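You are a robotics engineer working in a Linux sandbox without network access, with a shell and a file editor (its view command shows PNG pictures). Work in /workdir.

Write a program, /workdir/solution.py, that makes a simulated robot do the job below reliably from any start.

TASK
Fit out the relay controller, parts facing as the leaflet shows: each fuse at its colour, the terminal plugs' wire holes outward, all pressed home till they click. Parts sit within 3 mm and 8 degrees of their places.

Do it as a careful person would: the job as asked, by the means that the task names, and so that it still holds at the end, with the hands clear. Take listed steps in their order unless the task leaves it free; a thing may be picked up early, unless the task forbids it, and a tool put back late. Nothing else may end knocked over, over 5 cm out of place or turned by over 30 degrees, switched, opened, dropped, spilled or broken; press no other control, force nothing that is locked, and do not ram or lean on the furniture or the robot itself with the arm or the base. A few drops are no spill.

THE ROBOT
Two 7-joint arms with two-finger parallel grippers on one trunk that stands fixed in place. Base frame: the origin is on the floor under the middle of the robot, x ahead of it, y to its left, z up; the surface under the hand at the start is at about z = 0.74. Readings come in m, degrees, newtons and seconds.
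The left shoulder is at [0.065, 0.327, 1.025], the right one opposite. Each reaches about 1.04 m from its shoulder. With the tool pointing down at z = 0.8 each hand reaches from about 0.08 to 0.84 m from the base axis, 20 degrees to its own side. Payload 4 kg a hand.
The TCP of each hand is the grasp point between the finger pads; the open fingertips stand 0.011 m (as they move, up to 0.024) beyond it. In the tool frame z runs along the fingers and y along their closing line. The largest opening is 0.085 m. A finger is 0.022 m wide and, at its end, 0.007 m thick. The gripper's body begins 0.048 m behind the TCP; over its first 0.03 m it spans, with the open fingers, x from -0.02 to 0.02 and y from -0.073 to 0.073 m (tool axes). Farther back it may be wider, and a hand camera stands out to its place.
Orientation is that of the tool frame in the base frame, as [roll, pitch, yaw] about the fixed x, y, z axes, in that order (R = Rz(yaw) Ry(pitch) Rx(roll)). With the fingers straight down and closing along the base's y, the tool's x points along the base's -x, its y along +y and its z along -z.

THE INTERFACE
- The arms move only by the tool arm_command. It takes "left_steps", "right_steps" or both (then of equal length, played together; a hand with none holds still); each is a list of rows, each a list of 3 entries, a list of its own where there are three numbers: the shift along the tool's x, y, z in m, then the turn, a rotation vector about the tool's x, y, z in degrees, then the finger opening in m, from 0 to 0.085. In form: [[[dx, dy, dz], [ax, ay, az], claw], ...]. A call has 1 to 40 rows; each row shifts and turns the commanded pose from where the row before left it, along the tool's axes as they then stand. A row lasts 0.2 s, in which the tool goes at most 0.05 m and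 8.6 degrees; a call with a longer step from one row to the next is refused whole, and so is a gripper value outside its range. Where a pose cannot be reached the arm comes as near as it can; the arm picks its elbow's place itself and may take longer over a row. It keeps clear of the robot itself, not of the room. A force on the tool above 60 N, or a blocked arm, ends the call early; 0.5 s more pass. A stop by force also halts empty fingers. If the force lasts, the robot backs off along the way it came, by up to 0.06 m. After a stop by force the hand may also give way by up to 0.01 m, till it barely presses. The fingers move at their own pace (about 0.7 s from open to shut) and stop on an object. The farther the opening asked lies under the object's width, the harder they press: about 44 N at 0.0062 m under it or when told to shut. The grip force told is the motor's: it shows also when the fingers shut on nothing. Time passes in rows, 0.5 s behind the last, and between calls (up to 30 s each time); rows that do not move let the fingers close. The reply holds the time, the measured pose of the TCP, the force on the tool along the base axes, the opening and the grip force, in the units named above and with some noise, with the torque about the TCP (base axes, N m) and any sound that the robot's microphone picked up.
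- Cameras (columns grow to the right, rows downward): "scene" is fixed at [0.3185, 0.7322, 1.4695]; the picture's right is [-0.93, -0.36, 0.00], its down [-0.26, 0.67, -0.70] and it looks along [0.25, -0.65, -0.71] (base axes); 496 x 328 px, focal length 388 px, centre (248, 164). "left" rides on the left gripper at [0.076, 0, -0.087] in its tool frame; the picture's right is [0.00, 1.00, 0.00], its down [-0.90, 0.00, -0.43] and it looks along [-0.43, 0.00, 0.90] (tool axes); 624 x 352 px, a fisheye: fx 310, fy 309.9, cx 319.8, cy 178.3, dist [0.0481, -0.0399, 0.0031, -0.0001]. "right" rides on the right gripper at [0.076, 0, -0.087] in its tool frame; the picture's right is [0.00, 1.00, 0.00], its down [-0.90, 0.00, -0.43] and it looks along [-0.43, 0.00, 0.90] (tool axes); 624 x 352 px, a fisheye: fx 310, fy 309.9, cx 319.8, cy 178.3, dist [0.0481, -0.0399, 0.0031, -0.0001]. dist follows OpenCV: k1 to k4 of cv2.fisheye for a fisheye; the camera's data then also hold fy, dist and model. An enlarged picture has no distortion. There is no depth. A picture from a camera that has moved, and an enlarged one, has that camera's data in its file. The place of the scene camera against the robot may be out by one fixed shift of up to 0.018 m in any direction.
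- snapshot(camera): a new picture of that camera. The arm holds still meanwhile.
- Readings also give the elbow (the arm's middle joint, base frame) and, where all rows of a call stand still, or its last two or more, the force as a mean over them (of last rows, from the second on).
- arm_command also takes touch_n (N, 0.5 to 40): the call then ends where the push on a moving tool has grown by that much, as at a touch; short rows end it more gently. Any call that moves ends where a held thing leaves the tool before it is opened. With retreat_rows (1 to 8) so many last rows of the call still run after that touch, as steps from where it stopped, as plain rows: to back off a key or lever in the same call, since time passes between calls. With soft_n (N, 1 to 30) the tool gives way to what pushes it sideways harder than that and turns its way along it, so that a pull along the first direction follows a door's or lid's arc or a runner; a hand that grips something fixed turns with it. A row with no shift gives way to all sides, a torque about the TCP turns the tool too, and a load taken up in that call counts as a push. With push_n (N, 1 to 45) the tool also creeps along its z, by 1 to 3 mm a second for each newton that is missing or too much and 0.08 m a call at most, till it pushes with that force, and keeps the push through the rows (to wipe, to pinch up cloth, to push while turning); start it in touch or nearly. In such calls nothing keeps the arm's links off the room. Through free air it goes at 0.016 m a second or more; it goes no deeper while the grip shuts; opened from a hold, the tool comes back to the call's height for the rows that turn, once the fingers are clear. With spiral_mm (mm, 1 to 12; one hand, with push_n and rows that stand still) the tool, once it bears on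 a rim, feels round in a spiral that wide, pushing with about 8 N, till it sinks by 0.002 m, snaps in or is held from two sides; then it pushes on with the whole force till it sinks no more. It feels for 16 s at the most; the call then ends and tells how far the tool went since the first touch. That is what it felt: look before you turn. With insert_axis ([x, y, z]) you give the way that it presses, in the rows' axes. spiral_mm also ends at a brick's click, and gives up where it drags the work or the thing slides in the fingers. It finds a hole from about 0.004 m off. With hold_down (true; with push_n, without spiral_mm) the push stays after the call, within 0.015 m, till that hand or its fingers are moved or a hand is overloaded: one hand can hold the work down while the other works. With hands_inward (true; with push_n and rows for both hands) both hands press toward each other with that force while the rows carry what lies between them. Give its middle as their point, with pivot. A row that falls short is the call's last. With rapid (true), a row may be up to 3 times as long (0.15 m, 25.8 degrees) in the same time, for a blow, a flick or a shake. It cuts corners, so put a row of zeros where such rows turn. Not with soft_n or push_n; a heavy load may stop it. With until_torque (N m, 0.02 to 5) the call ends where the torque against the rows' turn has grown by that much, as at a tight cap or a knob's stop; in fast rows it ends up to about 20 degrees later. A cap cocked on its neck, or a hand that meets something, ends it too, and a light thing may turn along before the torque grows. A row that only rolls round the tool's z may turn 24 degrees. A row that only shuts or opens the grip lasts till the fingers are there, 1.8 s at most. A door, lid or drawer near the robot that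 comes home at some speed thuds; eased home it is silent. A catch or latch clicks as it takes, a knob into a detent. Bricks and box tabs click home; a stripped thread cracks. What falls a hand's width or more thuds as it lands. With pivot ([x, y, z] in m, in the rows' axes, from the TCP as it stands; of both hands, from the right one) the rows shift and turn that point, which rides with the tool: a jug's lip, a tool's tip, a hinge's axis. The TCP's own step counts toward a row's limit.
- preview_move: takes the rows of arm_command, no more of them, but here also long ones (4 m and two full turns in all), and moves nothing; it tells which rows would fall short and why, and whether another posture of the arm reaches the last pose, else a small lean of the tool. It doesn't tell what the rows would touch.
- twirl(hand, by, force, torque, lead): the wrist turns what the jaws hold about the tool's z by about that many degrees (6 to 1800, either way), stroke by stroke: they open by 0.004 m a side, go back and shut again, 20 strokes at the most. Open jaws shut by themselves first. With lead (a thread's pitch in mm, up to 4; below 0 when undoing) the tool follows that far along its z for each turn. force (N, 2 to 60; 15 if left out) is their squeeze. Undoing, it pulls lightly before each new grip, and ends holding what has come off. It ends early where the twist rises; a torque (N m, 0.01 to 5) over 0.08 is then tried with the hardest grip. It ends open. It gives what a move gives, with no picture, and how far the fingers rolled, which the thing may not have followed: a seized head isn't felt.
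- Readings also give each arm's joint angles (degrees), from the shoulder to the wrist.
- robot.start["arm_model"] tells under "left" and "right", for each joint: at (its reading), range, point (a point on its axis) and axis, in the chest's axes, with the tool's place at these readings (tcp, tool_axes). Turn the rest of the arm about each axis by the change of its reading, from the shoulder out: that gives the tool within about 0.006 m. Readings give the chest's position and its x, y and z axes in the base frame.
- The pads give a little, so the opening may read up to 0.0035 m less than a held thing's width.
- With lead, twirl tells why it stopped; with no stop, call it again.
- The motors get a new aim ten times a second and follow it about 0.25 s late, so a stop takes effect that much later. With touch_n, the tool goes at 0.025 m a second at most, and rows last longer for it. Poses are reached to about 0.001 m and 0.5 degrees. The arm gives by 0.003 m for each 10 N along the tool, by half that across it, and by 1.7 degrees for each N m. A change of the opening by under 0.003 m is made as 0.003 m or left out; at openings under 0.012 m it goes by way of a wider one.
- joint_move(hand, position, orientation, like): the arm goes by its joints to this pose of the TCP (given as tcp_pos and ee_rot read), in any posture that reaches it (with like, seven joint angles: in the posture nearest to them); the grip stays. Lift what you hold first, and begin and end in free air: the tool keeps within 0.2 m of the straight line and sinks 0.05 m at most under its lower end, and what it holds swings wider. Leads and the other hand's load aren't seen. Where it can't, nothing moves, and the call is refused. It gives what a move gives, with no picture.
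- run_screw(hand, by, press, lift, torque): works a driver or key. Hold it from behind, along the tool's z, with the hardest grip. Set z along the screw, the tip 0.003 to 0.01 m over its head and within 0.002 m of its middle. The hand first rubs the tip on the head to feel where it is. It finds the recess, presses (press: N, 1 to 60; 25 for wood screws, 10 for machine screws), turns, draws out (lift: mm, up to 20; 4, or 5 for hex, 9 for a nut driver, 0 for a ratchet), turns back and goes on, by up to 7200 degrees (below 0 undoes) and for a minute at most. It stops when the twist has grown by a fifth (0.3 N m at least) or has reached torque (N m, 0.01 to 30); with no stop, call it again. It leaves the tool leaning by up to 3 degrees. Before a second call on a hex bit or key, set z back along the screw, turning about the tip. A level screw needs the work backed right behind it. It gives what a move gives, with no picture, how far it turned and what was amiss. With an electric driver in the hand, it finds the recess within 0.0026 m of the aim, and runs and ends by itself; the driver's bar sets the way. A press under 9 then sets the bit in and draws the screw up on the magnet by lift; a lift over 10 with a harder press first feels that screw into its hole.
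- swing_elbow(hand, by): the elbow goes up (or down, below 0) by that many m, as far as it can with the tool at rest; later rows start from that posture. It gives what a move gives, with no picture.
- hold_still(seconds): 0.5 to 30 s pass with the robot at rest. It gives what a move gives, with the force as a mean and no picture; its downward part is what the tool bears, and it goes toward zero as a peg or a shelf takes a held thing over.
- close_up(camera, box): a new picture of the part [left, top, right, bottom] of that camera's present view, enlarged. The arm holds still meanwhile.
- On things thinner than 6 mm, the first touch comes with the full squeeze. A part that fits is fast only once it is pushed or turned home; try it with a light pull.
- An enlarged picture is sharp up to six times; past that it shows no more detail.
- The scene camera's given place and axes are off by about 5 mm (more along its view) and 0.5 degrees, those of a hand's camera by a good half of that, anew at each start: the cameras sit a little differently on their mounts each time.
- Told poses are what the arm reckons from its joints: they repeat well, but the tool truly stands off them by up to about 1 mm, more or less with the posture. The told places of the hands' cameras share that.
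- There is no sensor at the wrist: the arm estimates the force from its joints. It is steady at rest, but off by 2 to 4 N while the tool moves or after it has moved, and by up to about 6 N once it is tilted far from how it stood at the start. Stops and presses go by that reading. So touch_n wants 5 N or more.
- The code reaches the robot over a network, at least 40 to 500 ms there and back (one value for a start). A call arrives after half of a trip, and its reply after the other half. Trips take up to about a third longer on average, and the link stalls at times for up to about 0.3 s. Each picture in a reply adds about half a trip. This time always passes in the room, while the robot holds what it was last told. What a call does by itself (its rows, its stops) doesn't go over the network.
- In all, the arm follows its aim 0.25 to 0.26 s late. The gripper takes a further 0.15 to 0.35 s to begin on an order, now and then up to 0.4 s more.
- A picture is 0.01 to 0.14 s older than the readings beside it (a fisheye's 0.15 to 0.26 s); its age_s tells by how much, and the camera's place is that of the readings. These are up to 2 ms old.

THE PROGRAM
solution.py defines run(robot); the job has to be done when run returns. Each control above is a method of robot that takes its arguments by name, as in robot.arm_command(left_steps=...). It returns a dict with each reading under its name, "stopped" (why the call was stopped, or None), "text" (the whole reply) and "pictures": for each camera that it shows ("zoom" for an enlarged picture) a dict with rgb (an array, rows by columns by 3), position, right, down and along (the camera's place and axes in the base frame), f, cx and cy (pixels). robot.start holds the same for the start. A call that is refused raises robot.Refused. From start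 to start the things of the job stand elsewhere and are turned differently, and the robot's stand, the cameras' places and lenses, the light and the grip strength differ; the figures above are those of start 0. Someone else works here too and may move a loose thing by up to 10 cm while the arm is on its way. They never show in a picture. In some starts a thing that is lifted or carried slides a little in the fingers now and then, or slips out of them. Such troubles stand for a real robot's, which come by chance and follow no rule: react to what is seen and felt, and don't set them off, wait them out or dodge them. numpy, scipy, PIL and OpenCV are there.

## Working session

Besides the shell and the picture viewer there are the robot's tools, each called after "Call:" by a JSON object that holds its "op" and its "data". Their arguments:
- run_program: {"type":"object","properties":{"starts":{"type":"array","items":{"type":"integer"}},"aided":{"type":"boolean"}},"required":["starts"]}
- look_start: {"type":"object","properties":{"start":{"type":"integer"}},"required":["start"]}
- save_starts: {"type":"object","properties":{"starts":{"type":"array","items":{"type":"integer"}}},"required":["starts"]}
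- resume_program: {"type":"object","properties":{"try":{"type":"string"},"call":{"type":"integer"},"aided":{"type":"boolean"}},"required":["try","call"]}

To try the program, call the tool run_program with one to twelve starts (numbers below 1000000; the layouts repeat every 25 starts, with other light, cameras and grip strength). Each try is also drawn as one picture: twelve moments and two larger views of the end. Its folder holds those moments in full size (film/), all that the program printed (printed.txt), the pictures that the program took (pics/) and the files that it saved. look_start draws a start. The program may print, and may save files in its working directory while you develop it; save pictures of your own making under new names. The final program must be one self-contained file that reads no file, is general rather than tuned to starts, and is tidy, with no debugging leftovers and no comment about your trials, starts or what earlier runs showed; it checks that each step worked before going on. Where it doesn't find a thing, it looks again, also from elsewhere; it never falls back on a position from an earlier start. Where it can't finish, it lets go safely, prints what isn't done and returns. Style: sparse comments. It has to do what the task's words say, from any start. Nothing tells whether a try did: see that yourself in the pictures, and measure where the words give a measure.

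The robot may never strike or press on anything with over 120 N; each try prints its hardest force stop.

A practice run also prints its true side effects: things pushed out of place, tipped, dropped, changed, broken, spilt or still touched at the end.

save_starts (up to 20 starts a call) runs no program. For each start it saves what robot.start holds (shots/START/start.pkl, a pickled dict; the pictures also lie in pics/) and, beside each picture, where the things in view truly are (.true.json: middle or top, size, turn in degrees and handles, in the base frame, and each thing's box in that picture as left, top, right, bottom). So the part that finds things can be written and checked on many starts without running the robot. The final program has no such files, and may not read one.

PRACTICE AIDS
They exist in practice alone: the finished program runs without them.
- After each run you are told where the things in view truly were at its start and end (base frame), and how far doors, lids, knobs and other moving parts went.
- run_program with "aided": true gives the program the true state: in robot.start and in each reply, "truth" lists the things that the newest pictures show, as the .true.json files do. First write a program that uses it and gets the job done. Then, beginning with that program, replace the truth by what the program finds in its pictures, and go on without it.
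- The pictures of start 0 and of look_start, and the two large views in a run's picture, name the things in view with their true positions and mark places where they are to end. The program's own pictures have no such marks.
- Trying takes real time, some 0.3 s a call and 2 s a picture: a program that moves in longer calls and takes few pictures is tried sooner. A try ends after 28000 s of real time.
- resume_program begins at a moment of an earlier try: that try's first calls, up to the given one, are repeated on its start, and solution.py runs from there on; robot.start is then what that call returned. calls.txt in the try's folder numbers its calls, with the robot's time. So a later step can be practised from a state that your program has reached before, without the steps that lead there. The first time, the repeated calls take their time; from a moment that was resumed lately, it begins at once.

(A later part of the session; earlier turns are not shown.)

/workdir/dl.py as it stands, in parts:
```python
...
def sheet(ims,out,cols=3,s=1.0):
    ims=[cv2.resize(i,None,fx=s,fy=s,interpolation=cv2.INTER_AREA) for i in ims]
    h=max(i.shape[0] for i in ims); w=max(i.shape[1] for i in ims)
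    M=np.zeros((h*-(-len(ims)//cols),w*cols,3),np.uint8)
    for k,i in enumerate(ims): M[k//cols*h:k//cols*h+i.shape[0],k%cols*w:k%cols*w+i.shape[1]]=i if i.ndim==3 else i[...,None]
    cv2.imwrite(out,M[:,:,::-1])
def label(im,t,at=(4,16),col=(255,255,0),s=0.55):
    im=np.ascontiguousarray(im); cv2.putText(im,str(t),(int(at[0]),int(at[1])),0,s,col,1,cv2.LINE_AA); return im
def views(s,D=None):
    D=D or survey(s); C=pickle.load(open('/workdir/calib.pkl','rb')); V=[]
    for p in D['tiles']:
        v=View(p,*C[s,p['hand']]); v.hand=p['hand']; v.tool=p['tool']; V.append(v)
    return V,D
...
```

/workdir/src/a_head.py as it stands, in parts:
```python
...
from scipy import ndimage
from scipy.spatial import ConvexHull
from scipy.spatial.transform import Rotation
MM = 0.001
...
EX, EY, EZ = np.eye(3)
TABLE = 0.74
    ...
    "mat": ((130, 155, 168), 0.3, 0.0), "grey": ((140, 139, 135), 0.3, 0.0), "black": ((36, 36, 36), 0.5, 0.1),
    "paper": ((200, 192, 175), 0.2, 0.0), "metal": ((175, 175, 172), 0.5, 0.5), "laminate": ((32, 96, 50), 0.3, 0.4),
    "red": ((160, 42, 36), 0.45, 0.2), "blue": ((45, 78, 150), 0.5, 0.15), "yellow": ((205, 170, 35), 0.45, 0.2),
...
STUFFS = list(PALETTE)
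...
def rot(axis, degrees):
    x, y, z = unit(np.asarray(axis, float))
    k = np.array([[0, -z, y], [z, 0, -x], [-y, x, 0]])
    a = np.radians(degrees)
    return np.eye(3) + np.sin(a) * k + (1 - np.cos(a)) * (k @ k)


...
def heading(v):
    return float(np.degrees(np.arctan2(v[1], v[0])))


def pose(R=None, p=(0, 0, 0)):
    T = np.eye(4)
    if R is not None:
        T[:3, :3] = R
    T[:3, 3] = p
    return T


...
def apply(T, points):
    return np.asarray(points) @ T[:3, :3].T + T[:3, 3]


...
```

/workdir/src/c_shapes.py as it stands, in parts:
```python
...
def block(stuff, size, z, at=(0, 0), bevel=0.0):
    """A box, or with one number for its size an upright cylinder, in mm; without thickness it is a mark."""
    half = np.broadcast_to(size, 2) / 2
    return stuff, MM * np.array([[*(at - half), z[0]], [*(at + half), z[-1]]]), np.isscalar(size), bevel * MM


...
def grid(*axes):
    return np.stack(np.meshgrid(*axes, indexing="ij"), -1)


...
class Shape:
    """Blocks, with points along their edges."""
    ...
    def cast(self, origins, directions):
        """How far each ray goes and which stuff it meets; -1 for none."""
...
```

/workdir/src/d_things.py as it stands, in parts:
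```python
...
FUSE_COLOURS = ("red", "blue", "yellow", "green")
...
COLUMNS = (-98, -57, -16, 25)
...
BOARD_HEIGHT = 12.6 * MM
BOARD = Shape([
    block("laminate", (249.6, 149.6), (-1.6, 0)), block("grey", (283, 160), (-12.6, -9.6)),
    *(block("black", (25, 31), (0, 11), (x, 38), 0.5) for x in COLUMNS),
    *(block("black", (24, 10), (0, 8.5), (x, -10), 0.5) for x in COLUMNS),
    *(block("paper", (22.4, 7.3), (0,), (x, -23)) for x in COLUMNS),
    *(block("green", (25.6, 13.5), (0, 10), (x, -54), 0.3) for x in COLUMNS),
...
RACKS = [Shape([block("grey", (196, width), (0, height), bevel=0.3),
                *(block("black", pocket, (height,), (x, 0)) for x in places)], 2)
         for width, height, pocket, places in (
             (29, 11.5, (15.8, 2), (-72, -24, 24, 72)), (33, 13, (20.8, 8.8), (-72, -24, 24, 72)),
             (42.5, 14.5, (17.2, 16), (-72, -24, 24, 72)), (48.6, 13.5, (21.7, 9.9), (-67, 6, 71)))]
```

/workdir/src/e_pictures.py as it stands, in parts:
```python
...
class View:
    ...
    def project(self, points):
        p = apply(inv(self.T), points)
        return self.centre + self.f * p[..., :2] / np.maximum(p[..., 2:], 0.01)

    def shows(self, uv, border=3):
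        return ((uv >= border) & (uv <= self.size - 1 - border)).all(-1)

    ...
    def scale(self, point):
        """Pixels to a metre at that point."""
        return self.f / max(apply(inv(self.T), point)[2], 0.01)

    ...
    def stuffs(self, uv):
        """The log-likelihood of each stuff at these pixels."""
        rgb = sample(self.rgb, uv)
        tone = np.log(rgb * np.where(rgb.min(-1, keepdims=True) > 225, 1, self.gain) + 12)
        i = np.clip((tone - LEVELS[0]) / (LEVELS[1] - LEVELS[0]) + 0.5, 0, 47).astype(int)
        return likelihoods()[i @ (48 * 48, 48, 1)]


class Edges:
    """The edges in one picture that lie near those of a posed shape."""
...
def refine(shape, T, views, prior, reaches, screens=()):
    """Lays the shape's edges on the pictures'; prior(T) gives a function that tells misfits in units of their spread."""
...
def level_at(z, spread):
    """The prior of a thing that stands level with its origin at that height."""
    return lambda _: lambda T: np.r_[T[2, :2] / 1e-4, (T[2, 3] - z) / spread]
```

View /workdir/v/a.png

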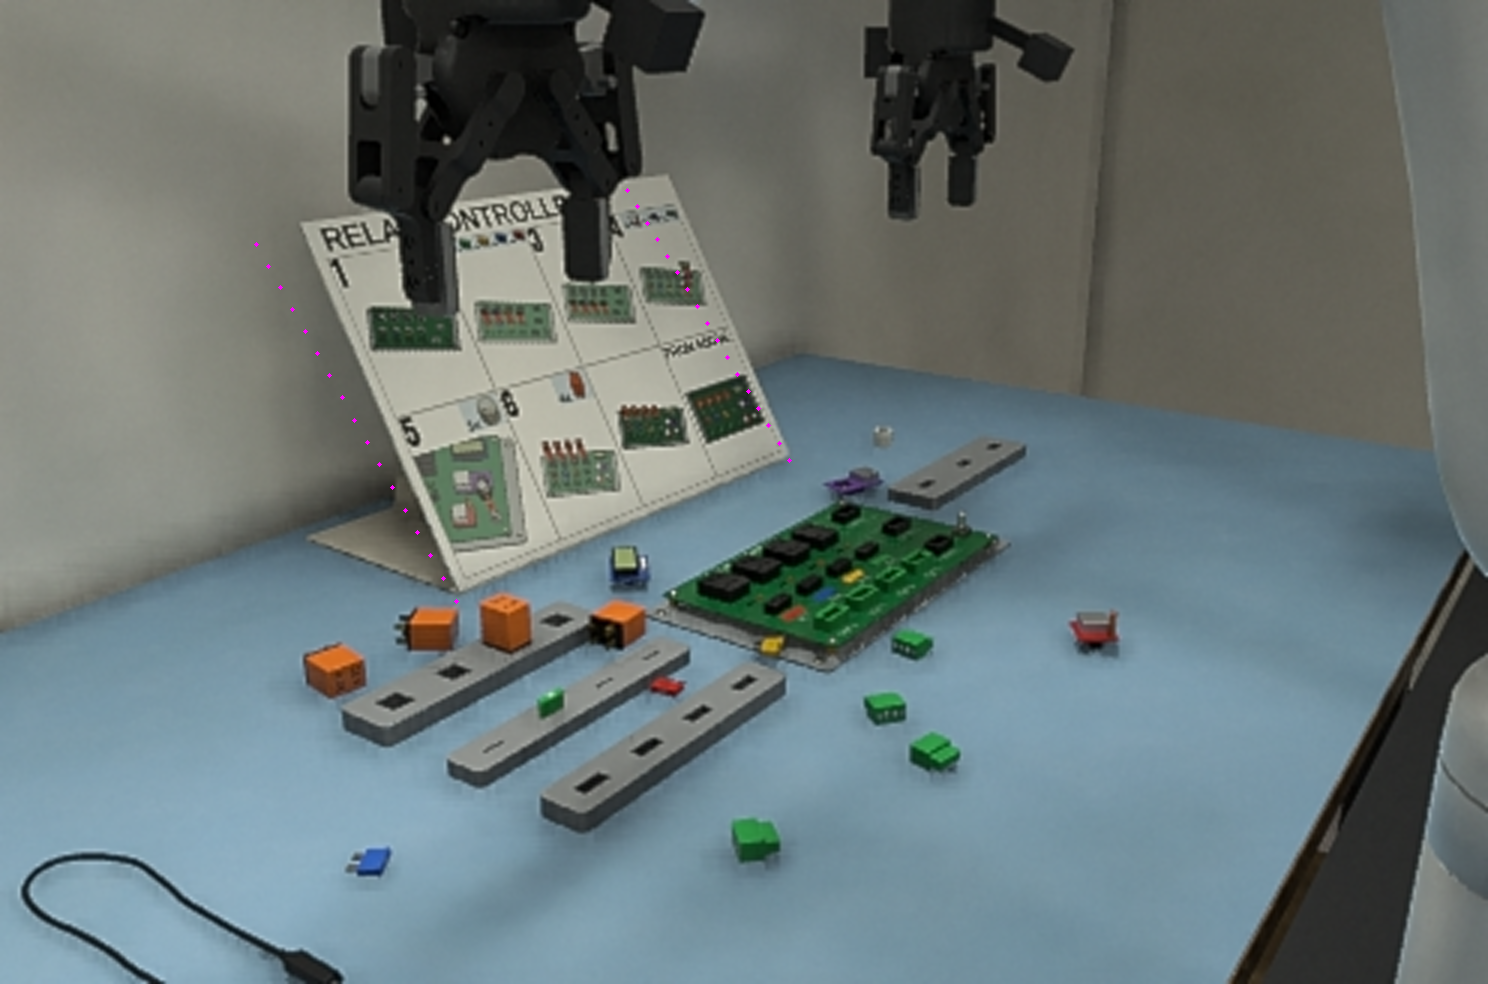

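```bash
cd /workdir && cat >> src/d_things.py <<'E'
LEAFLET = Shape([block("paper", (420, 297), (-2, 0), (0, 148.5))], 4)
LEAFLET_FOOT = Shape([block("paper", (420, 195), (0, 1), (0, 97.5))], 4)
LEAFLET_SLOPE = pose(rot(EX, 60))
E
cat > src/g_find.py <<'E'


# ---------------------------------------------------------------- finding the furniture

CELL = 3 * MM
GROUND = grid(np.arange(0.2, 1.05, CELL), np.arange(-0.85, 0.7, CELL))


def ground_map(views, z):
    """Seen from above at that height: how much each cell looks like mat, grey, green and black."""
    groups = (("mat",), ("grey", "paper", "metal"), ("laminate", "green"), ("black",))
    points = np.concatenate([GROUND, np.full_like(GROUND[..., :1], z)], -1)
    total, weight = np.zeros(GROUND.shape[:2] + (4,), np.float32), np.full(GROUND.shape[:2], 1e-3, np.float32)
    for view in views:
        uv = view.project(points)
        seen = view.shows(uv)
        chances = np.exp(view.stuffs(uv[seen]))
        chances /= chances.sum(1, keepdims=True)
        near = (0.4 / np.linalg.norm(points[seen] - view.eye, axis=1)) ** 4
        total[seen] += near[:, None] * np.stack([chances[:, [STUFFS.index(s) for s in g]].sum(1) for g in groups], 1)
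        weight[seen] += near
    return total / weight[..., None]


def stencil_fit(ground, stencil, reach, yaws):
    """The best score of a stencil (a function of x and y) for each cell, and its yaw."""
    n = int(reach / CELL)
    cells = grid(*[np.arange(-n, n + 1) * CELL] * 2)
    padded = np.pad(ground, [(n, n), (n, n)] + [(0, 0)] * (ground.ndim - 2))
    best, turn = np.full(ground.shape[:2], -np.inf), np.zeros(ground.shape[:2])
    for yaw in yaws:
        local = cells @ rot(EZ, yaw)[:2, :2]
        score = cv2.matchTemplate(padded, stencil(local[..., 0], local[..., 1]).astype(np.float32), cv2.TM_CCORR)
        best, turn = np.maximum(score, best), np.where(score > best, yaw, turn)
    return best, turn


def peak_pose(score, turn, z):
    at = np.unravel_index(score.argmax(), score.shape)
    return pose(rot(EZ, turn[at]), (*GROUND[at], z)), score[at]


def centre_surround(x, y, length, width, rim=9 * MM):
    off = np.maximum(np.abs(x) - length / 2, np.abs(y) - width / 2)
    inside, around = off < 0, (off > 0) & (off < rim)
    return inside / inside.sum() - around / around.sum()


def covers(T, shape, margin):
    local = (GROUND - T[:2, 3]) @ T[:2, :2]
    return ((local > shape.lo[:2] - margin) & (local < shape.hi[:2] + margin)).all(-1)


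def best_views(views, T, shape, count):
    points = apply(T, shape.edges[0][::7])
    return sorted(views, key=lambda v: -v.shows(v.project(points)).mean() * v.scale(T[:3, 3]))[:count]


def fit_furniture(shape, T, views, reaches, screens=(), spread=0.5 * MM):
    T = refine(shape, T, views, level_at(T[2, 3], spread), reaches, screens)
    edges = [Edges(shape, T, view, MM, screens) for view in views]
    return T, np.average([e.match() for e in edges], weights=[e.share + 1e-6 for e in edges])


def find_board(views, ground):
    def stencil(x, y):
        p = np.stack([x, y, np.full_like(x, 0.1)], -1).reshape(-1, 3)
        black = (BOARD.cast(p, np.tile(-EZ, (len(p), 1)))[1] == STUFFS.index("black")).reshape(x.shape)
        outline = centre_surround(x, y, 0.25, 0.15)
        return np.stack([outline, black / black.sum() - np.maximum(outline, 0)], -1)
    layers = np.stack([ground[..., 2] + ground[..., 3], ground[..., 3]], -1)
    T, score = peak_pose(*stencil_fit(layers, stencil, 0.16, range(0, 360, 5)), TABLE + BOARD_HEIGHT)
    T, match = fit_furniture(BOARD, T, best_views(views, T, BOARD, 4), (7, 5, 3, 2, 1.2, 0.8))
    return T if score > 0.6 and match > 0.2 else None


def find_leaflet(views, board):
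    def stencil(x, y):
        return centre_surround(x, y - 0.004, 0.42, 0.012, 0.014) * (y < 0.010)
    ground = ground_map(views, TABLE)
    layer = (ground[..., 1] - ground[..., 0]) * ~covers(board, BOARD, 0.004)
    T, score = peak_pose(*stencil_fit(layer, stencil, 0.23, range(-130, -49, 2)), TABLE)
    return T if score > 0.7 else None


def find_racks(views, ground, taken):
    layer = ground[..., 1] + ground[..., 3] / 2 - ground[..., 0]
    for T, shape in taken:
        layer[covers(T, shape, 0.003)] = 0
    fits = [stencil_fit(layer, lambda x, y: centre_surround(x, y, 0.198, w), 0.115, range(0, 180, 4)) for w in (0.033, 0.048)]
    score, turn = np.maximum(fits[0][0], fits[1][0]), np.where(fits[0][0] > fits[1][0], fits[0][1], fits[1][1])
    racks = []
    for _ in RACKS:
        T, best = peak_pose(score, turn, TABLE)
        if best < 0.8:
            break
        score[covers(T, RACKS[0], 0.02)] = 0
        near = best_views(views, T, RACKS[0], 3)
        tries = [(*fit_furniture(shape, T @ pose(rot(EZ, a)), near, (6, 4, 2.5, 1.5, 1)), shape)
                 for shape, a in [*((s, 0) for s in RACKS), (RACKS[-1], 180)]]
        T, _, shape = max(tries, key=lambda t: t[1])
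        racks.append((T, shape))
    return racks


def read_labels(views, board):
    """The fuse colours in the order of the holders."""
    votes = np.zeros((4, 4))
    for view in views:
        for i, x in enumerate(COLUMNS):
            uv = view.project(apply(board, grid(x + np.linspace(-8, 8, 5), [-25, -23], [0]).reshape(-1, 3) * MM))
            if view.shows(uv).all():
                votes[i] += view.stuffs(uv)[:, [STUFFS.index(c) for c in FUSE_COLOURS]].mean(0)
    return [FUSE_COLOURS[k] for k in linear_sum_assignment(-votes)[1]]
E
sed -i 's/^from scipy.spatial import ConvexHull/from scipy.optimize import linear_sum_assignment\nfrom scipy.spatial import ConvexHull/' src/a_head.py
cat > t6.py <<'E'
from dl import *
cv2.setNumThreads(1)
out={}; ims=[]
for s in map(int,sys.argv[2:]):
    V,D=views(s); t=time.time()
    g=ground_map(V,TABLE+BOARD_HEIGHT); B=find_board(V,g); t1=time.time()
    Lf=find_leaflet(V,B); t2=time.time()
    R=find_racks(V,g,[(B,BOARD)]+([(Lf,LEAFLET_FOOT)] if Lf is not None else [])); t3=time.time()
    print(s,B[:3,3]*1000,round(heading(B[:3,0]),2),''.join(c[0] for c in read_labels(V,B)),'leaf',Lf is not None and (Lf[:2,3].round(2).tolist(),round(heading(Lf[:3,0]))),'racks',[RACKS.index(r[1]) for r in R],np.round([t1-t,t2-t1,t3-t2],1))
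    out[s]=B,Lf,[(T,RACKS.index(sh)) for T,sh in R]
    im=np.ascontiguousarray((np.clip(g[...,:3]@np.array([[0,0,.6],[.8,.8,.8],[0,.7,0]]),0,1)*255).astype(np.uint8))
    for T,sh in [(B,BOARD),*R]+([(Lf,LEAFLET_FOOT)] if Lf is not None else []):
        c=apply(T,[[sh.lo[0],sh.lo[1],0],[sh.hi[0],sh.lo[1],0],[sh.hi[0],sh.hi[1],0],[sh.lo[0],sh.hi[1],0]])[:,:2]
        cv2.polylines(im,[((c-GROUND[0,0])/CELL*16)[:,::-1].round().astype(np.int32)],True,(255,0,0),1,cv2.LINE_AA,4)
    ims.append(label(im[::-1,::-1].copy(),s))
sheet(ims,f'v/{sys.argv[1]}.png',4); pickle.dump(out,open(f'furn_{sys.argv[1]}.pkl','wb'))
E
export OPENBLAS_NUM_THREADS=1; python3 t6.py a $(seq 25 36) > a.txt 2>&1 & python3 t6.py b $(seq 37 48) > b.txt 2>&1; wait; cat a.txt b.txt
```

```text
25 [561.83 -19.97 750.64] -89.93 rbyg leaf ([0.77, -0.03], -92) racks [0, 1, 2, 3] [5.8 0.3 1. ]
26 [559.12 -69.51 752.71] -90.02 rbyg leaf ([0.72, -0.07], -90) racks [2, 0, 3, 1] [5.1 0.4 1.2]
27 [ 560.46 -120.55  752.  ] -90.04 rbyg leaf ([0.78, -0.08], -88) racks [2, 0, 1, 3] [5.1 0.3 1.2]
28 [559.71 -22.04 750.47] -90.22 rbyg leaf ([0.78, -0.11], -94) racks [2, 0, 3, 1] [5.1 0.3 1.1]
29 [610.06 -20.75 752.39] -90.0 rbyg leaf ([0.81, -0.0], -96) racks [3, 0, 2, 1] [5.  0.3 1.1]
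30 [562.35 -19.71 751.61] -90.25 rbyg leaf ([0.79, -0.08], -90) racks [0, 1, 3, 3] [4.9 0.3 1. ]
31 [ 660.36 -169.82  752.48] -89.98 rbyg leaf ([0.83, -0.17], -96) racks [0, 1, 2, 3] [4.9 0.3 1.1]
32 [ 610.48 -119.72  752.3 ] -89.99 rbyg leaf ([0.8, -0.07], -96) racks [0, 1, 3, 2] [4.8 0.3 1. ]
33 [559.8  -19.25 752.09] -89.88 rbyg leaf ([0.76, -0.03], -94) racks [2, 1, 0, 3] [4.6 0.3 0.9]
34 [560.68 -16.96 752.01] -90.03 rbyg leaf ([0.78, 0.0], -86) racks [0, 2, 1, 3] [4.5 0.3 0.9]
35 [559.38 -69.45 752.96] -89.92 rbyg leaf ([0.73, -0.12], -88) racks [0, 2, 1, 3] [4.5 0.3 0.9]
36 [ 609.64 -118.9   752.77] -90.26 rbyg leaf ([0.8, -0.11], -90) racks [3, 2, 1, 0] [4.5 0.3 1. ]
37 [609.43 -69.34 752.07] -89.95 rbyg leaf ([0.77, -0.15], -80) racks [0, 1, 3, 2] [5.7 0.3 1.1]
38 [ 559.85 -121.5   752.21] -89.89 rbyg leaf ([0.75, -0.22], -94) racks [0, 3, 1, 2] [4.9 0.3 1.1]
39 [612.85 -19.82 750.55] -89.97 rbyg leaf ([0.83, 0.01], -94) racks [1, 2, 0, 3] [5.  0.3 1. ]
40 [558.92 -70.12 751.56] -89.99 rbyg leaf ([0.76, -0.04], -90) racks [0, 2, 3, 1] [4.9 0.3 1.1]
41 [ 610.82 -219.39  752.53] -90.11 rbyg leaf ([0.8, -0.14], -98) racks [0, 3, 1, 2] [5.  0.3 1.2]
42 [559.99 -69.67 752.56] -90.04 rbyg leaf ([0.79, -0.13], -90) racks [0, 1, 3, 3] [5.  0.3 1. ]
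43 [609.93 -71.29 751.27] -90.02 rbyg leaf ([0.83, -0.13], -92) racks [0, 3, 2, 1] [4.9 0.3 1.1]
44 [610.99 -21.03 752.87] -90.15 rbyg leaf ([0.83, -0.1], -90) racks [0, 1, 3, 2] [4.8 0.3 0.9]
45 [ 609.91 -120.93  752.06] -89.97 rbyg leaf ([0.82, -0.21], -94) racks [0, 2, 1, 3] [4.6 0.3 0.9]
46 [ 609.77 -120.03  751.48] -90.32 rbyg leaf ([0.83, -0.16], -88) racks [0, 2, 1, 3] [4.6 0.3 0.9]
47 [559.94 -70.34 752.59] -89.83 rbyg leaf ([0.74, -0.11], -96) racks [0, 1, 3, 2] [4.6 0.3 0.9]
48 [608.42 -18.92 752.35] -90.06 rbyg leaf ([0.79, -0.12], -90) racks [1, 0, 3, 2] [4.5 0.3 0.9]
```

View /workdir/v/b.png

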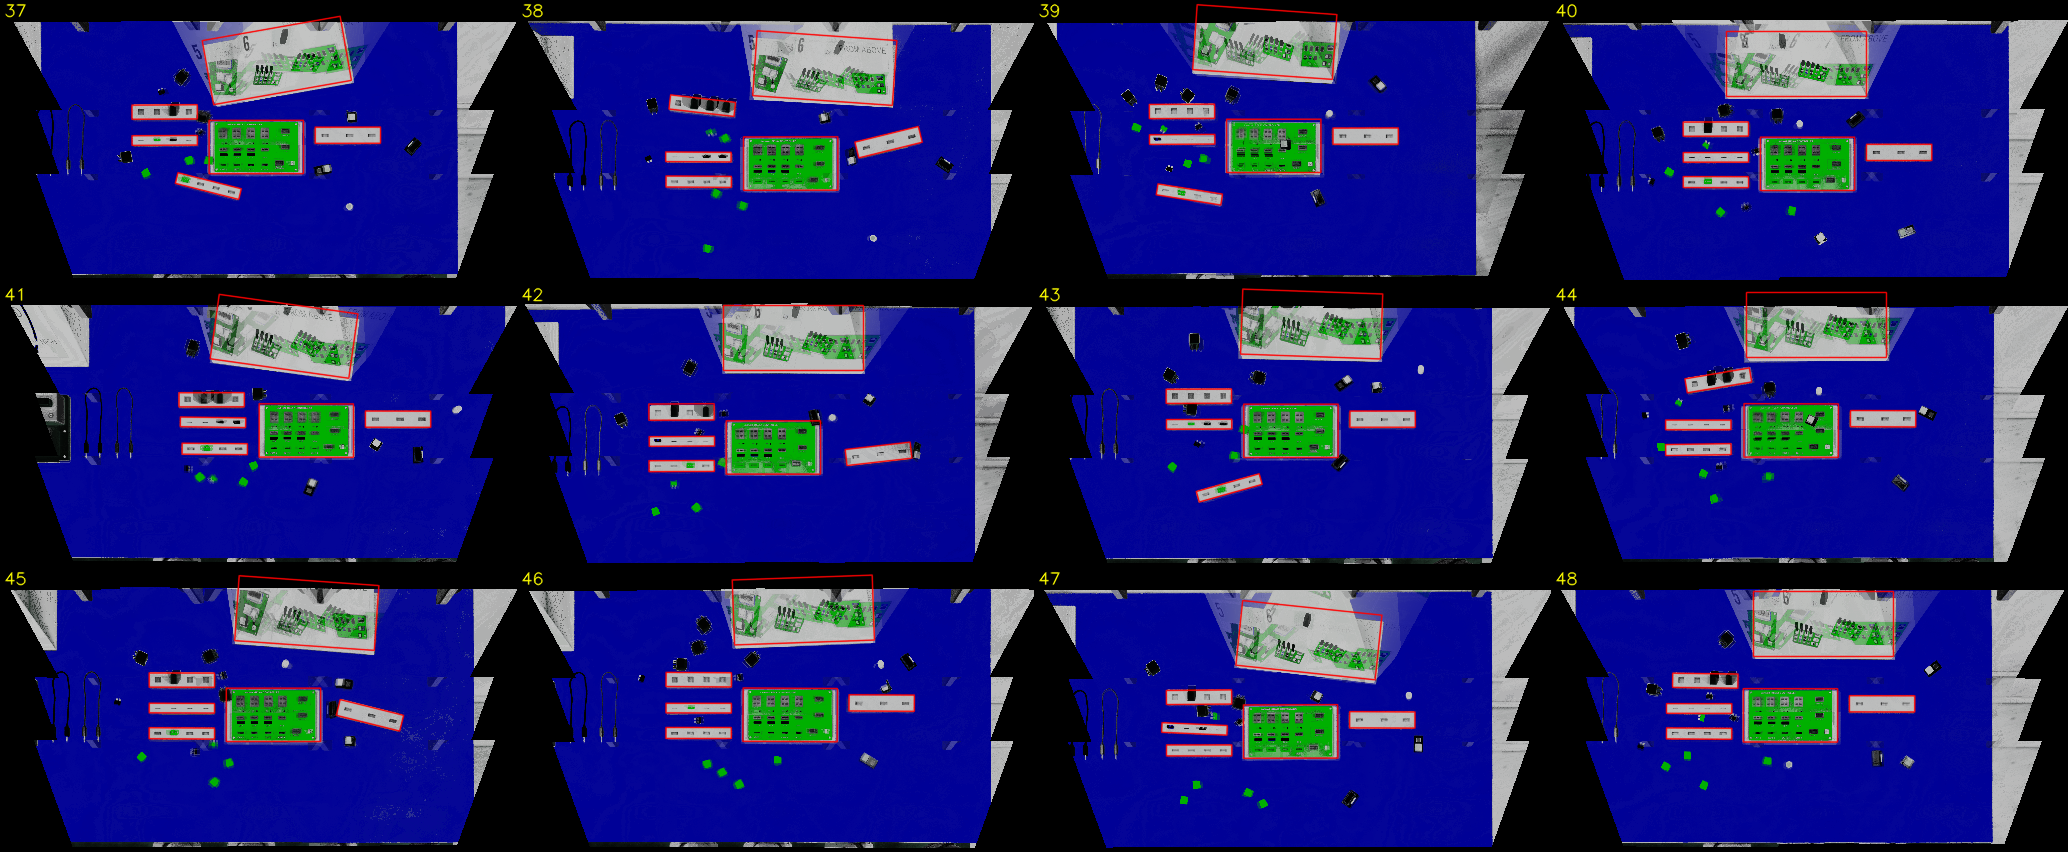

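```bash
cd /workdir && ls && wc -l src/*.py && cat src/a_head.py src/b_kin.py src/c_shapes.py
```

```text
a.txt
b.txt
board_fit.pkl
board_fit2.pkl
board_fit3.pkl
board_fit4.pkl
body.py
calib.pkl
cat.py
dev2.py
devlib.py
dl.py
fit_board.py
fit_board2.py
fit_board3.py
fit_board4.py
fit_fing.py
fit_parts.py
fit_racks.py
fitm.py
furn_a.pkl
furn_b.pkl
lst.py
mont.py
old_vision.py
ortho.py
parts_fit.pkl
pics
rec.py
runs
shots
solution.py
src
st0.pkl
st0.py
start0
t1.py
t2.py
t3.py
t4.py
t5.py
t6.py
t_kin.py
t_kin2.py
t_orth.py
v
  103 src/a_head.py
  101 src/b_kin.py
  145 src/c_shapes.py
  104 src/d_things.py
  150 src/e_pictures.py
   36 src/f_hand.py
  114 src/g_find.py
  753 total
"""Fits fuses, terminal plugs, modules, knob and relays to the relay controller."""
from functools import cache, cached_property

import cv2
import numpy as np
from scipy import ndimage
from scipy.optimize import linear_sum_assignment
from scipy.spatial import ConvexHull
from scipy.spatial.transform import Rotation

MM = 0.001
HANDS = ("left", "right")
EX, EY, EZ = np.eye(3)
TABLE = 0.74

# Each stuff's colour, how much its brightness varies and how glossy it is.
PALETTE = {
    "mat": ((130, 155, 168), 0.3, 0.0), "grey": ((140, 139, 135), 0.3, 0.0), "black": ((36, 36, 36), 0.5, 0.1),
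    "paper": ((200, 192, 175), 0.2, 0.0), "metal": ((175, 175, 172), 0.5, 0.5), "laminate": ((32, 96, 50), 0.3, 0.4),
    "red": ((160, 42, 36), 0.45, 0.2), "blue": ((45, 78, 150), 0.5, 0.15), "yellow": ((205, 170, 35), 0.45, 0.2),
    "green": ((55, 150, 72), 0.35, 0.2), "orange": ((200, 102, 28), 0.35, 0.2), "purple": ((88, 42, 128), 0.35, 0.2),
    "olive": ((135, 150, 90), 0.3, 0.5),
}
STUFFS = list(PALETTE)


def vec(*v):
    return np.array(v, float)


def unit(v):
    return v / (np.linalg.norm(v, axis=-1, keepdims=True) + 1e-12)


def rot(axis, degrees):
    x, y, z = unit(np.asarray(axis, float))
    k = np.array([[0, -z, y], [z, 0, -x], [-y, x, 0]])
    a = np.radians(degrees)
    return np.eye(3) + np.sin(a) * k + (1 - np.cos(a)) * (k @ k)


def rotvec(R):
    return Rotation.from_matrix(R).as_rotvec()


def from_rotvec(v):
    return rot(v, np.degrees(np.linalg.norm(v)))


def angle(R):
    return float(np.degrees(np.arccos(np.clip((np.trace(R) - 1) / 2, -1, 1))))


def wrap(degrees):
    return (degrees + 180) % 360 - 180


def heading(v):
    return float(np.degrees(np.arctan2(v[1], v[0])))


def pose(R=None, p=(0, 0, 0)):
    T = np.eye(4)
    if R is not None:
        T[:3, :3] = R
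    T[:3, 3] = p
    return T


def inv(T):
    return pose(T[:3, :3].T, -T[:3, :3].T @ T[:3, 3])


def apply(T, points):
    return np.asarray(points) @ T[:3, :3].T + T[:3, 3]


def shifted(T, by):
    return pose(T[:3, :3], T[:3, 3] + by)


def gap(A, B):
    """Distance and angle between two poses."""
    return float(np.linalg.norm(A[:3, 3] - B[:3, 3])), angle(A[:3, :3].T @ B[:3, :3])


def blend(A, B, share):
    turn = from_rotvec(share * rotvec(A[:3, :3].T @ B[:3, :3]))
    return pose(A[:3, :3] @ turn, A[:3, 3] + share * (B[:3, 3] - A[:3, 3]))


def toward(a, b):
    """The smallest turn that takes direction a to direction b."""
    axis = np.cross(a, b)
    if np.linalg.norm(axis) < 1e-6:
        axis = np.cross(a, np.eye(3)[np.abs(a).argmin()])
    return rot(axis, np.degrees(np.arccos(np.clip(unit(a) @ unit(b), -1, 1))))


def downward(yaw=0.0, lean=0.0, roll=0.0):
    """Tool axes, fingers down; at yaw 0 the camera is on the robot's side and lean points the fingers ahead."""
    return rot(EZ, yaw) @ rot(EY, -lean) @ rot(EX, roll) @ np.diag([-1.0, 1.0, -1.0])


# ---------------------------------------------------------------- arm kinematics

class Kinematics:
    def __init__(self, model, chest):
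        self.limits = np.array(model["range"], float)
        self.axes = np.array([unit(np.array(a)) for a in model["axis"]]) @ chest[:3, :3].T
        self.points = apply(chest, model["point"])
        self.tool = chest @ pose(np.array(model["tool_axes"]).T, model["tcp"])
        self.tool, self.points, self.axes = self.chain(-np.array(model["at"]))
        self.tool[:3, :3] = Rotation.from_matrix(self.tool[:3, :3]).as_matrix()
        self.signs = np.sign(self.axes.sum(1))
        z = self.points[:, 2]
        self.shoulder = vec(*self.points[0, :2], z[1])
        self.upper, self.fore, self.hand = z[3] - z[1], z[5] - z[3], self.tool[2, 3] - z[5]
        self.side = np.sign(self.shoulder[1])

    def chain(self, q):
        """Tool pose, joint places and joint axes."""
        R, t = np.eye(3), np.zeros(3)
        points, axes = np.empty((7, 3)), np.empty((7, 3))
        for i in range(7):
            points[i], axes[i] = R @ self.points[i] + t, R @ self.axes[i]
            Q = rot(self.axes[i], q[i])
            t = t + R @ (self.points[i] - Q @ self.points[i])
            R = R @ Q
        return pose(R, t) @ self.tool, points, axes

    def refine(self, T, q):
        q = np.array(q, float)
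        for _ in range(14):
            now, points, axes = self.chain(q)
            error = np.r_[T[:3, 3] - now[:3, 3], 0.3 * rotvec(T[:3, :3] @ now[:3, :3].T)]
            if np.abs(error).max() < 5e-5:
                return q
            J = np.vstack([np.cross(axes, now[:3, 3] - points).T, 0.3 * axes.T])
            step = np.degrees(J.T @ np.linalg.solve(J @ J.T + 1e-5 * np.eye(6), error))
            q += step * min(1.0, 20 / np.abs(step).max())
        return None

    def strain(self, q):
        """Cost of standing near a joint's end or near a singular posture."""
        q = np.atleast_2d(q)
        room = np.minimum(q - self.limits[:, 0], self.limits[:, 1] - q)
        cost = (np.maximum(0, 1 - room / vec(30, 20, 30, 22, 30, 18, 25)) ** 2).sum(1) * 6
        cost += 3 * np.maximum(0, 1 - np.abs(q[:, 5]) / 25) ** 2 + 2 * np.maximum(0, 1 - np.abs(q[:, 1]) / 18) ** 2
        return np.where(room.min(1) < 4, np.inf, cost)

    def rough(self, T):
        """Elbow-up postures of an arm without link offsets, with their costs."""
        reach = T[:3, 3] - self.hand * T[:3, 2] - self.shoulder
        d = np.linalg.norm(reach)
        if not 0.2 < d < self.upper + self.fore - 0.003:
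            return np.zeros((0, 7)), np.zeros(0)
        ahead = reach / d
        up = unit(EZ - ahead * ahead[2])
        swivel = np.radians(np.arange(-30, 71, 10.0))
        along = (self.upper ** 2 - self.fore ** 2 + d * d) / (2 * d)
        out = np.outer(np.cos(swivel), up) + np.outer(np.sin(swivel), self.side * np.cross(up, ahead))
        elbow = along * ahead + np.sqrt(max(self.upper ** 2 - along ** 2, 0)) * out

        def aim(v):
            a = np.stack([np.arctan2(v[:, 1], v[:, 0]), np.arctan2(np.hypot(v[:, 0], v[:, 1]), v[:, 2])], 1)
            return a, Rotation.from_euler("ZY", a).as_matrix()
        a12, R2 = aim(elbow)
        a34, R4 = aim(np.einsum("nji,nj->ni", R2, reach - elbow))
        M = np.transpose(R2 @ R4, (0, 2, 1)) @ T[:3, :3] @ self.tool[:3, :3].T
        a56, R6 = aim(M[:, :, 2])
        M = np.transpose(R6, (0, 2, 1)) @ M
        q = np.degrees(np.hstack([a12, a34, a56, np.arctan2(M[:, 1, :1], M[:, 0, :1])]))
        flipped = q * vec(1, 1, 1, 1, 1, -1, 1) + vec(0, 0, 0, 0, 180, 0, 180)
        q = wrap(np.vstack([q, flipped]) * self.signs)
        low = np.maximum(0, 0.10 - elbow[:, 2]) * 30
        cost = self.strain(q) + np.tile(((np.degrees(swivel) - 15) / 35) ** 2 + low, 2) + (q[:, 4] / 130) ** 2
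        return q, cost

    def cost(self, T):
        costs = self.rough(T)[1]
        return float(costs.min()) if len(costs) else np.inf

    def solve(self, T, near=None, then=()):
        """A comfortable posture at T from which the poses in 'then' can be followed."""
        q, cost = self.rough(T)
        if near is not None and len(q):
            cost = cost + (np.abs(q - near) / 200).sum(1)
        best = (np.inf, None)
        for i in np.argsort(cost)[:6]:
            if cost[i] > best[0] or not np.isfinite(cost[i]):
                break
            exact = last = self.refine(T, q[i])
            total, before = cost[i], T
            for goal in (T, *then):
                steps = 1 + int(max(np.array(gap(before, goal)) / (0.08, 25)))
                for k in range(steps):
                    last = None if last is None else self.refine(blend(before, goal, (k + 1) / steps), last)
                total += np.inf if last is None else 0.5 * self.strain(last)[0]
                before = goal
            if total < best[0]:
                best = (total, exact)
        return best[1]



# ---------------------------------------------------------------- shapes

def block(stuff, size, z, at=(0, 0), bevel=0.0):
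    """A box, or with one number for its size an upright cylinder, in mm; without thickness it is a mark."""
    half = np.broadcast_to(size, 2) / 2
    return stuff, MM * np.array([[*(at - half), z[0]], [*(at + half), z[-1]]]), np.isscalar(size), bevel * MM


def slabs(origins, directions, boxes):
    """Where each ray enters and leaves each box, axis by axis."""
    slope = 1 / np.where(np.abs(directions) < 1e-9, 1e-9, directions)[:, None]
    origins = np.broadcast_to(origins, directions.shape)[:, None]
    a, b = (boxes[:, 0] - origins) * slope, (boxes[:, 1] - origins) * slope
    return np.minimum(a, b), np.maximum(a, b)


def hidden(points, eye, screens):
    """Which points lie behind the screens, each a pose with its boxes."""
    out = np.zeros(len(points), bool)
    for T, boxes in screens:
        local = apply(inv(T), points)
        enter, leave = slabs(local, apply(inv(T), eye) - local, boxes)
        out |= (np.maximum(enter.max(2), 0) < np.minimum(leave.min(2), 1)).any(1)
    return out


def corners(boxes):
    pick = np.array([[i, j, k] for i in (0, 1) for j in (0, 1) for k in (0, 1)])
    return boxes[:, pick, np.arange(3)]


def spaced(lo, hi, step):
    return np.linspace(lo, hi, 1 + int(np.ceil((hi - lo) / step - 1e-6)))


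def grid(*axes):
    return np.stack(np.meshgrid(*axes, indexing="ij"), -1)


def box_skin(box, step):
    """Points all over a box, with their normals."""
    points, normals = [], []
    for k in range(3):
        for side in (0, 1):
            face = grid(*(box[side, i:i + 1] if i == k else spaced(*box[:, i], step) for i in range(3))).reshape(-1, 3)
            points.append(face)
            normals.append(np.tile(np.eye(3)[k] * (2 * side - 1), (len(face), 1)))
    return np.vstack(points), np.vstack(normals)


class Shape:
    """Blocks, with points along their edges."""

    def __init__(self, blocks, spacing=1.0):
        stuffs, self.boxes, self.round, bevels = (np.array(c) for c in zip(*blocks))
        self.stuffs = np.array([STUFFS.index(s) for s in stuffs])
        self.solid = (self.boxes[:, 1] > self.boxes[:, 0]).all(1)
        self.lo, self.hi = self.boxes[:, 0].min(0), self.boxes[:, 1].max(0)
        self.middle, self.reach = (self.lo + self.hi) / 2, np.linalg.norm(self.hi - self.lo) / 2
        sizes = self.boxes[:, 1] - self.boxes[:, 0]
        trim = np.minimum(0.1 * MM + 0.45 * bevels[:, None], sizes / 3) + 0.15 * sizes * np.outer(self.round, EX + EY)
        self.cores = (self.boxes + np.stack([trim, -trim], 1))[self.solid]
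        lines = []
        for box, is_round, bevel in zip(self.boxes, self.round, bevels):
            lines += (self.cylinder_lines if is_round else self.box_lines)(box.mean(0), (box[1] - box[0]) / 2, bevel)
        start, end, n1, n2, bevel, flank = (np.array(c) for c in zip(*lines))
        lengths = np.linalg.norm(end - start, axis=1)
        counts = np.maximum(1, lengths / (spacing * MM)).astype(int)
        line = np.repeat(np.arange(len(counts)), counts)
        share = np.concatenate([(np.arange(n) + 0.75) / (n + 0.5) for n in counts])[:, None]
        points, directions = start[line] + share * (end - start)[line], ((end - start) / lengths[:, None])[line]
        self.edges = points, directions, n1[line], n2[line], bevel[line], flank[line]
        self.skins = {}

    def box_lines(self, centre, half, bevel):
        lines, half = [], half - bevel
        face = (half == 0) * np.sign(centre - self.middle)
        for k in np.flatnonzero(half):
            d, a, b = np.roll(np.eye(3), -k, 0)
            for n1, n2 in ((a, b), (-a, -b)) + (() if face.any() else ((a, -b), (-a, b))):
                mid = centre + half * (n1 + n2)
                lines.append((mid - half * d, mid + half * d, *((face, face) if face.any() else (n1, n2)), bevel, 0))
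        return lines

    @staticmethod
    def cylinder_lines(centre, half, bevel):
        lines = [(centre - half * EZ, centre + half * EZ, EX, EX, half[0], s) for s in (1, -1) if half[2]]
        for a in np.linspace(0, 2 * np.pi, int(np.clip(half[0] * 5000, 8, 48)), endpoint=False):
            out = vec(np.cos(a), np.sin(a), 0)
            for up in (EZ, -EZ) if half[2] else (EZ,):
                mid, along = centre + (half - bevel) * (out + up), np.cross(EZ, out) * 0.2 * MM
                lines.append((mid - along, mid + along, out if half[2] else up, up, bevel, 0))
        return lines

    def outline(self, eye):
        """The edge points that face the eye, their directions, and which are mere creases."""
        p, d, n1, n2, bevel, flank = self.edges
        sight = unit(eye - p)
        c1, c2 = (sight * n1).sum(1), (sight * n2).sum(1)
        across = unit(np.cross(d, sight))
        across *= np.where(flank != 0, flank, np.sign((across * (n1 + n2)).sum(1)))[:, None]
        crease = (np.minimum(c1, c2) > 0) & (flank == 0)
        p = p + bevel[:, None] * np.where(crease[:, None], (n1 + n2) * 0.7071, across)
        facing = (flank != 0) | np.where(crease, np.minimum(c1, c2) > 0.12, np.maximum(c1, c2) > 0.02)
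        i = np.flatnonzero(facing & (np.abs((d * sight).sum(1)) < 0.97))
        i = i[~hidden(p[i], eye, [(np.eye(4), self.cores)])]
        return p[i], d[i], crease[i] & (n1 != n2).any(1)[i]

    def cast(self, origins, directions):
        """How far each ray goes and which stuff it meets; -1 for none."""
        boxes = self.boxes + np.outer(~self.solid, (-2e-5, 2e-5))[:, :, None]
        enter, leave = slabs(origins, directions, boxes)
        for i in np.flatnonzero(self.round):
            o, d = (origins - boxes[i].mean(0))[..., :2], directions[:, :2]
            a, b = (d * d).sum(1) + 1e-12, (o * d).sum(1)
            root = b * b - a * ((o * o).sum(-1) - (np.ptp(boxes[i, :, 0]) / 2) ** 2)
            half = np.where(root > 0, np.sqrt(np.abs(root)), -1.0)
            enter[:, i, :2], leave[:, i, :2] = ((-b - half) / a)[:, None], ((half - b) / a)[:, None]
        way = np.where(enter.max(2) < leave.min(2), enter.max(2), np.inf)
        return way.min(1), np.where(np.isfinite(way.min(1)), self.stuffs[way.argmin(1)], -1)

    def skin(self, step):
        """Points all over the outside, their normals and their stuffs."""
        if step not in self.skins:
            pieces = []
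            for i in np.flatnonzero(self.solid):
                box = self.boxes[i]
                p, n = box_skin(box, step)
                if self.round[i]:
                    out = (p - box.mean(0)) * (EX + EY)
                    p = p - out + unit(out) * np.abs(out).max(1, keepdims=True)
                    n = np.where(n[:, 2:] == 0, unit(out), n)
                outside = self.depth(p + n * 1e-4, self.cores - vec(1, -1)[:, None] * 1e-4) <= 0
                pieces.append((p[outside], n[outside], np.full(outside.sum(), self.stuffs[i])))
            self.skins[step] = [np.concatenate(c) for c in zip(*pieces)]
        return self.skins[step]

    def depth(self, points, boxes=None):
        """How deep the points lie in a block, counted from its sides or top; below 0 outside."""
        boxes = self.boxes[self.solid] if boxes is None else boxes
        over = points[:, None] - boxes[:, 0]
        over[..., 2] = np.where(over[..., 2] > 0, np.inf, over[..., 2])
        return np.minimum(over, boxes[:, 1] - points[:, None]).min(2).max(1)
```

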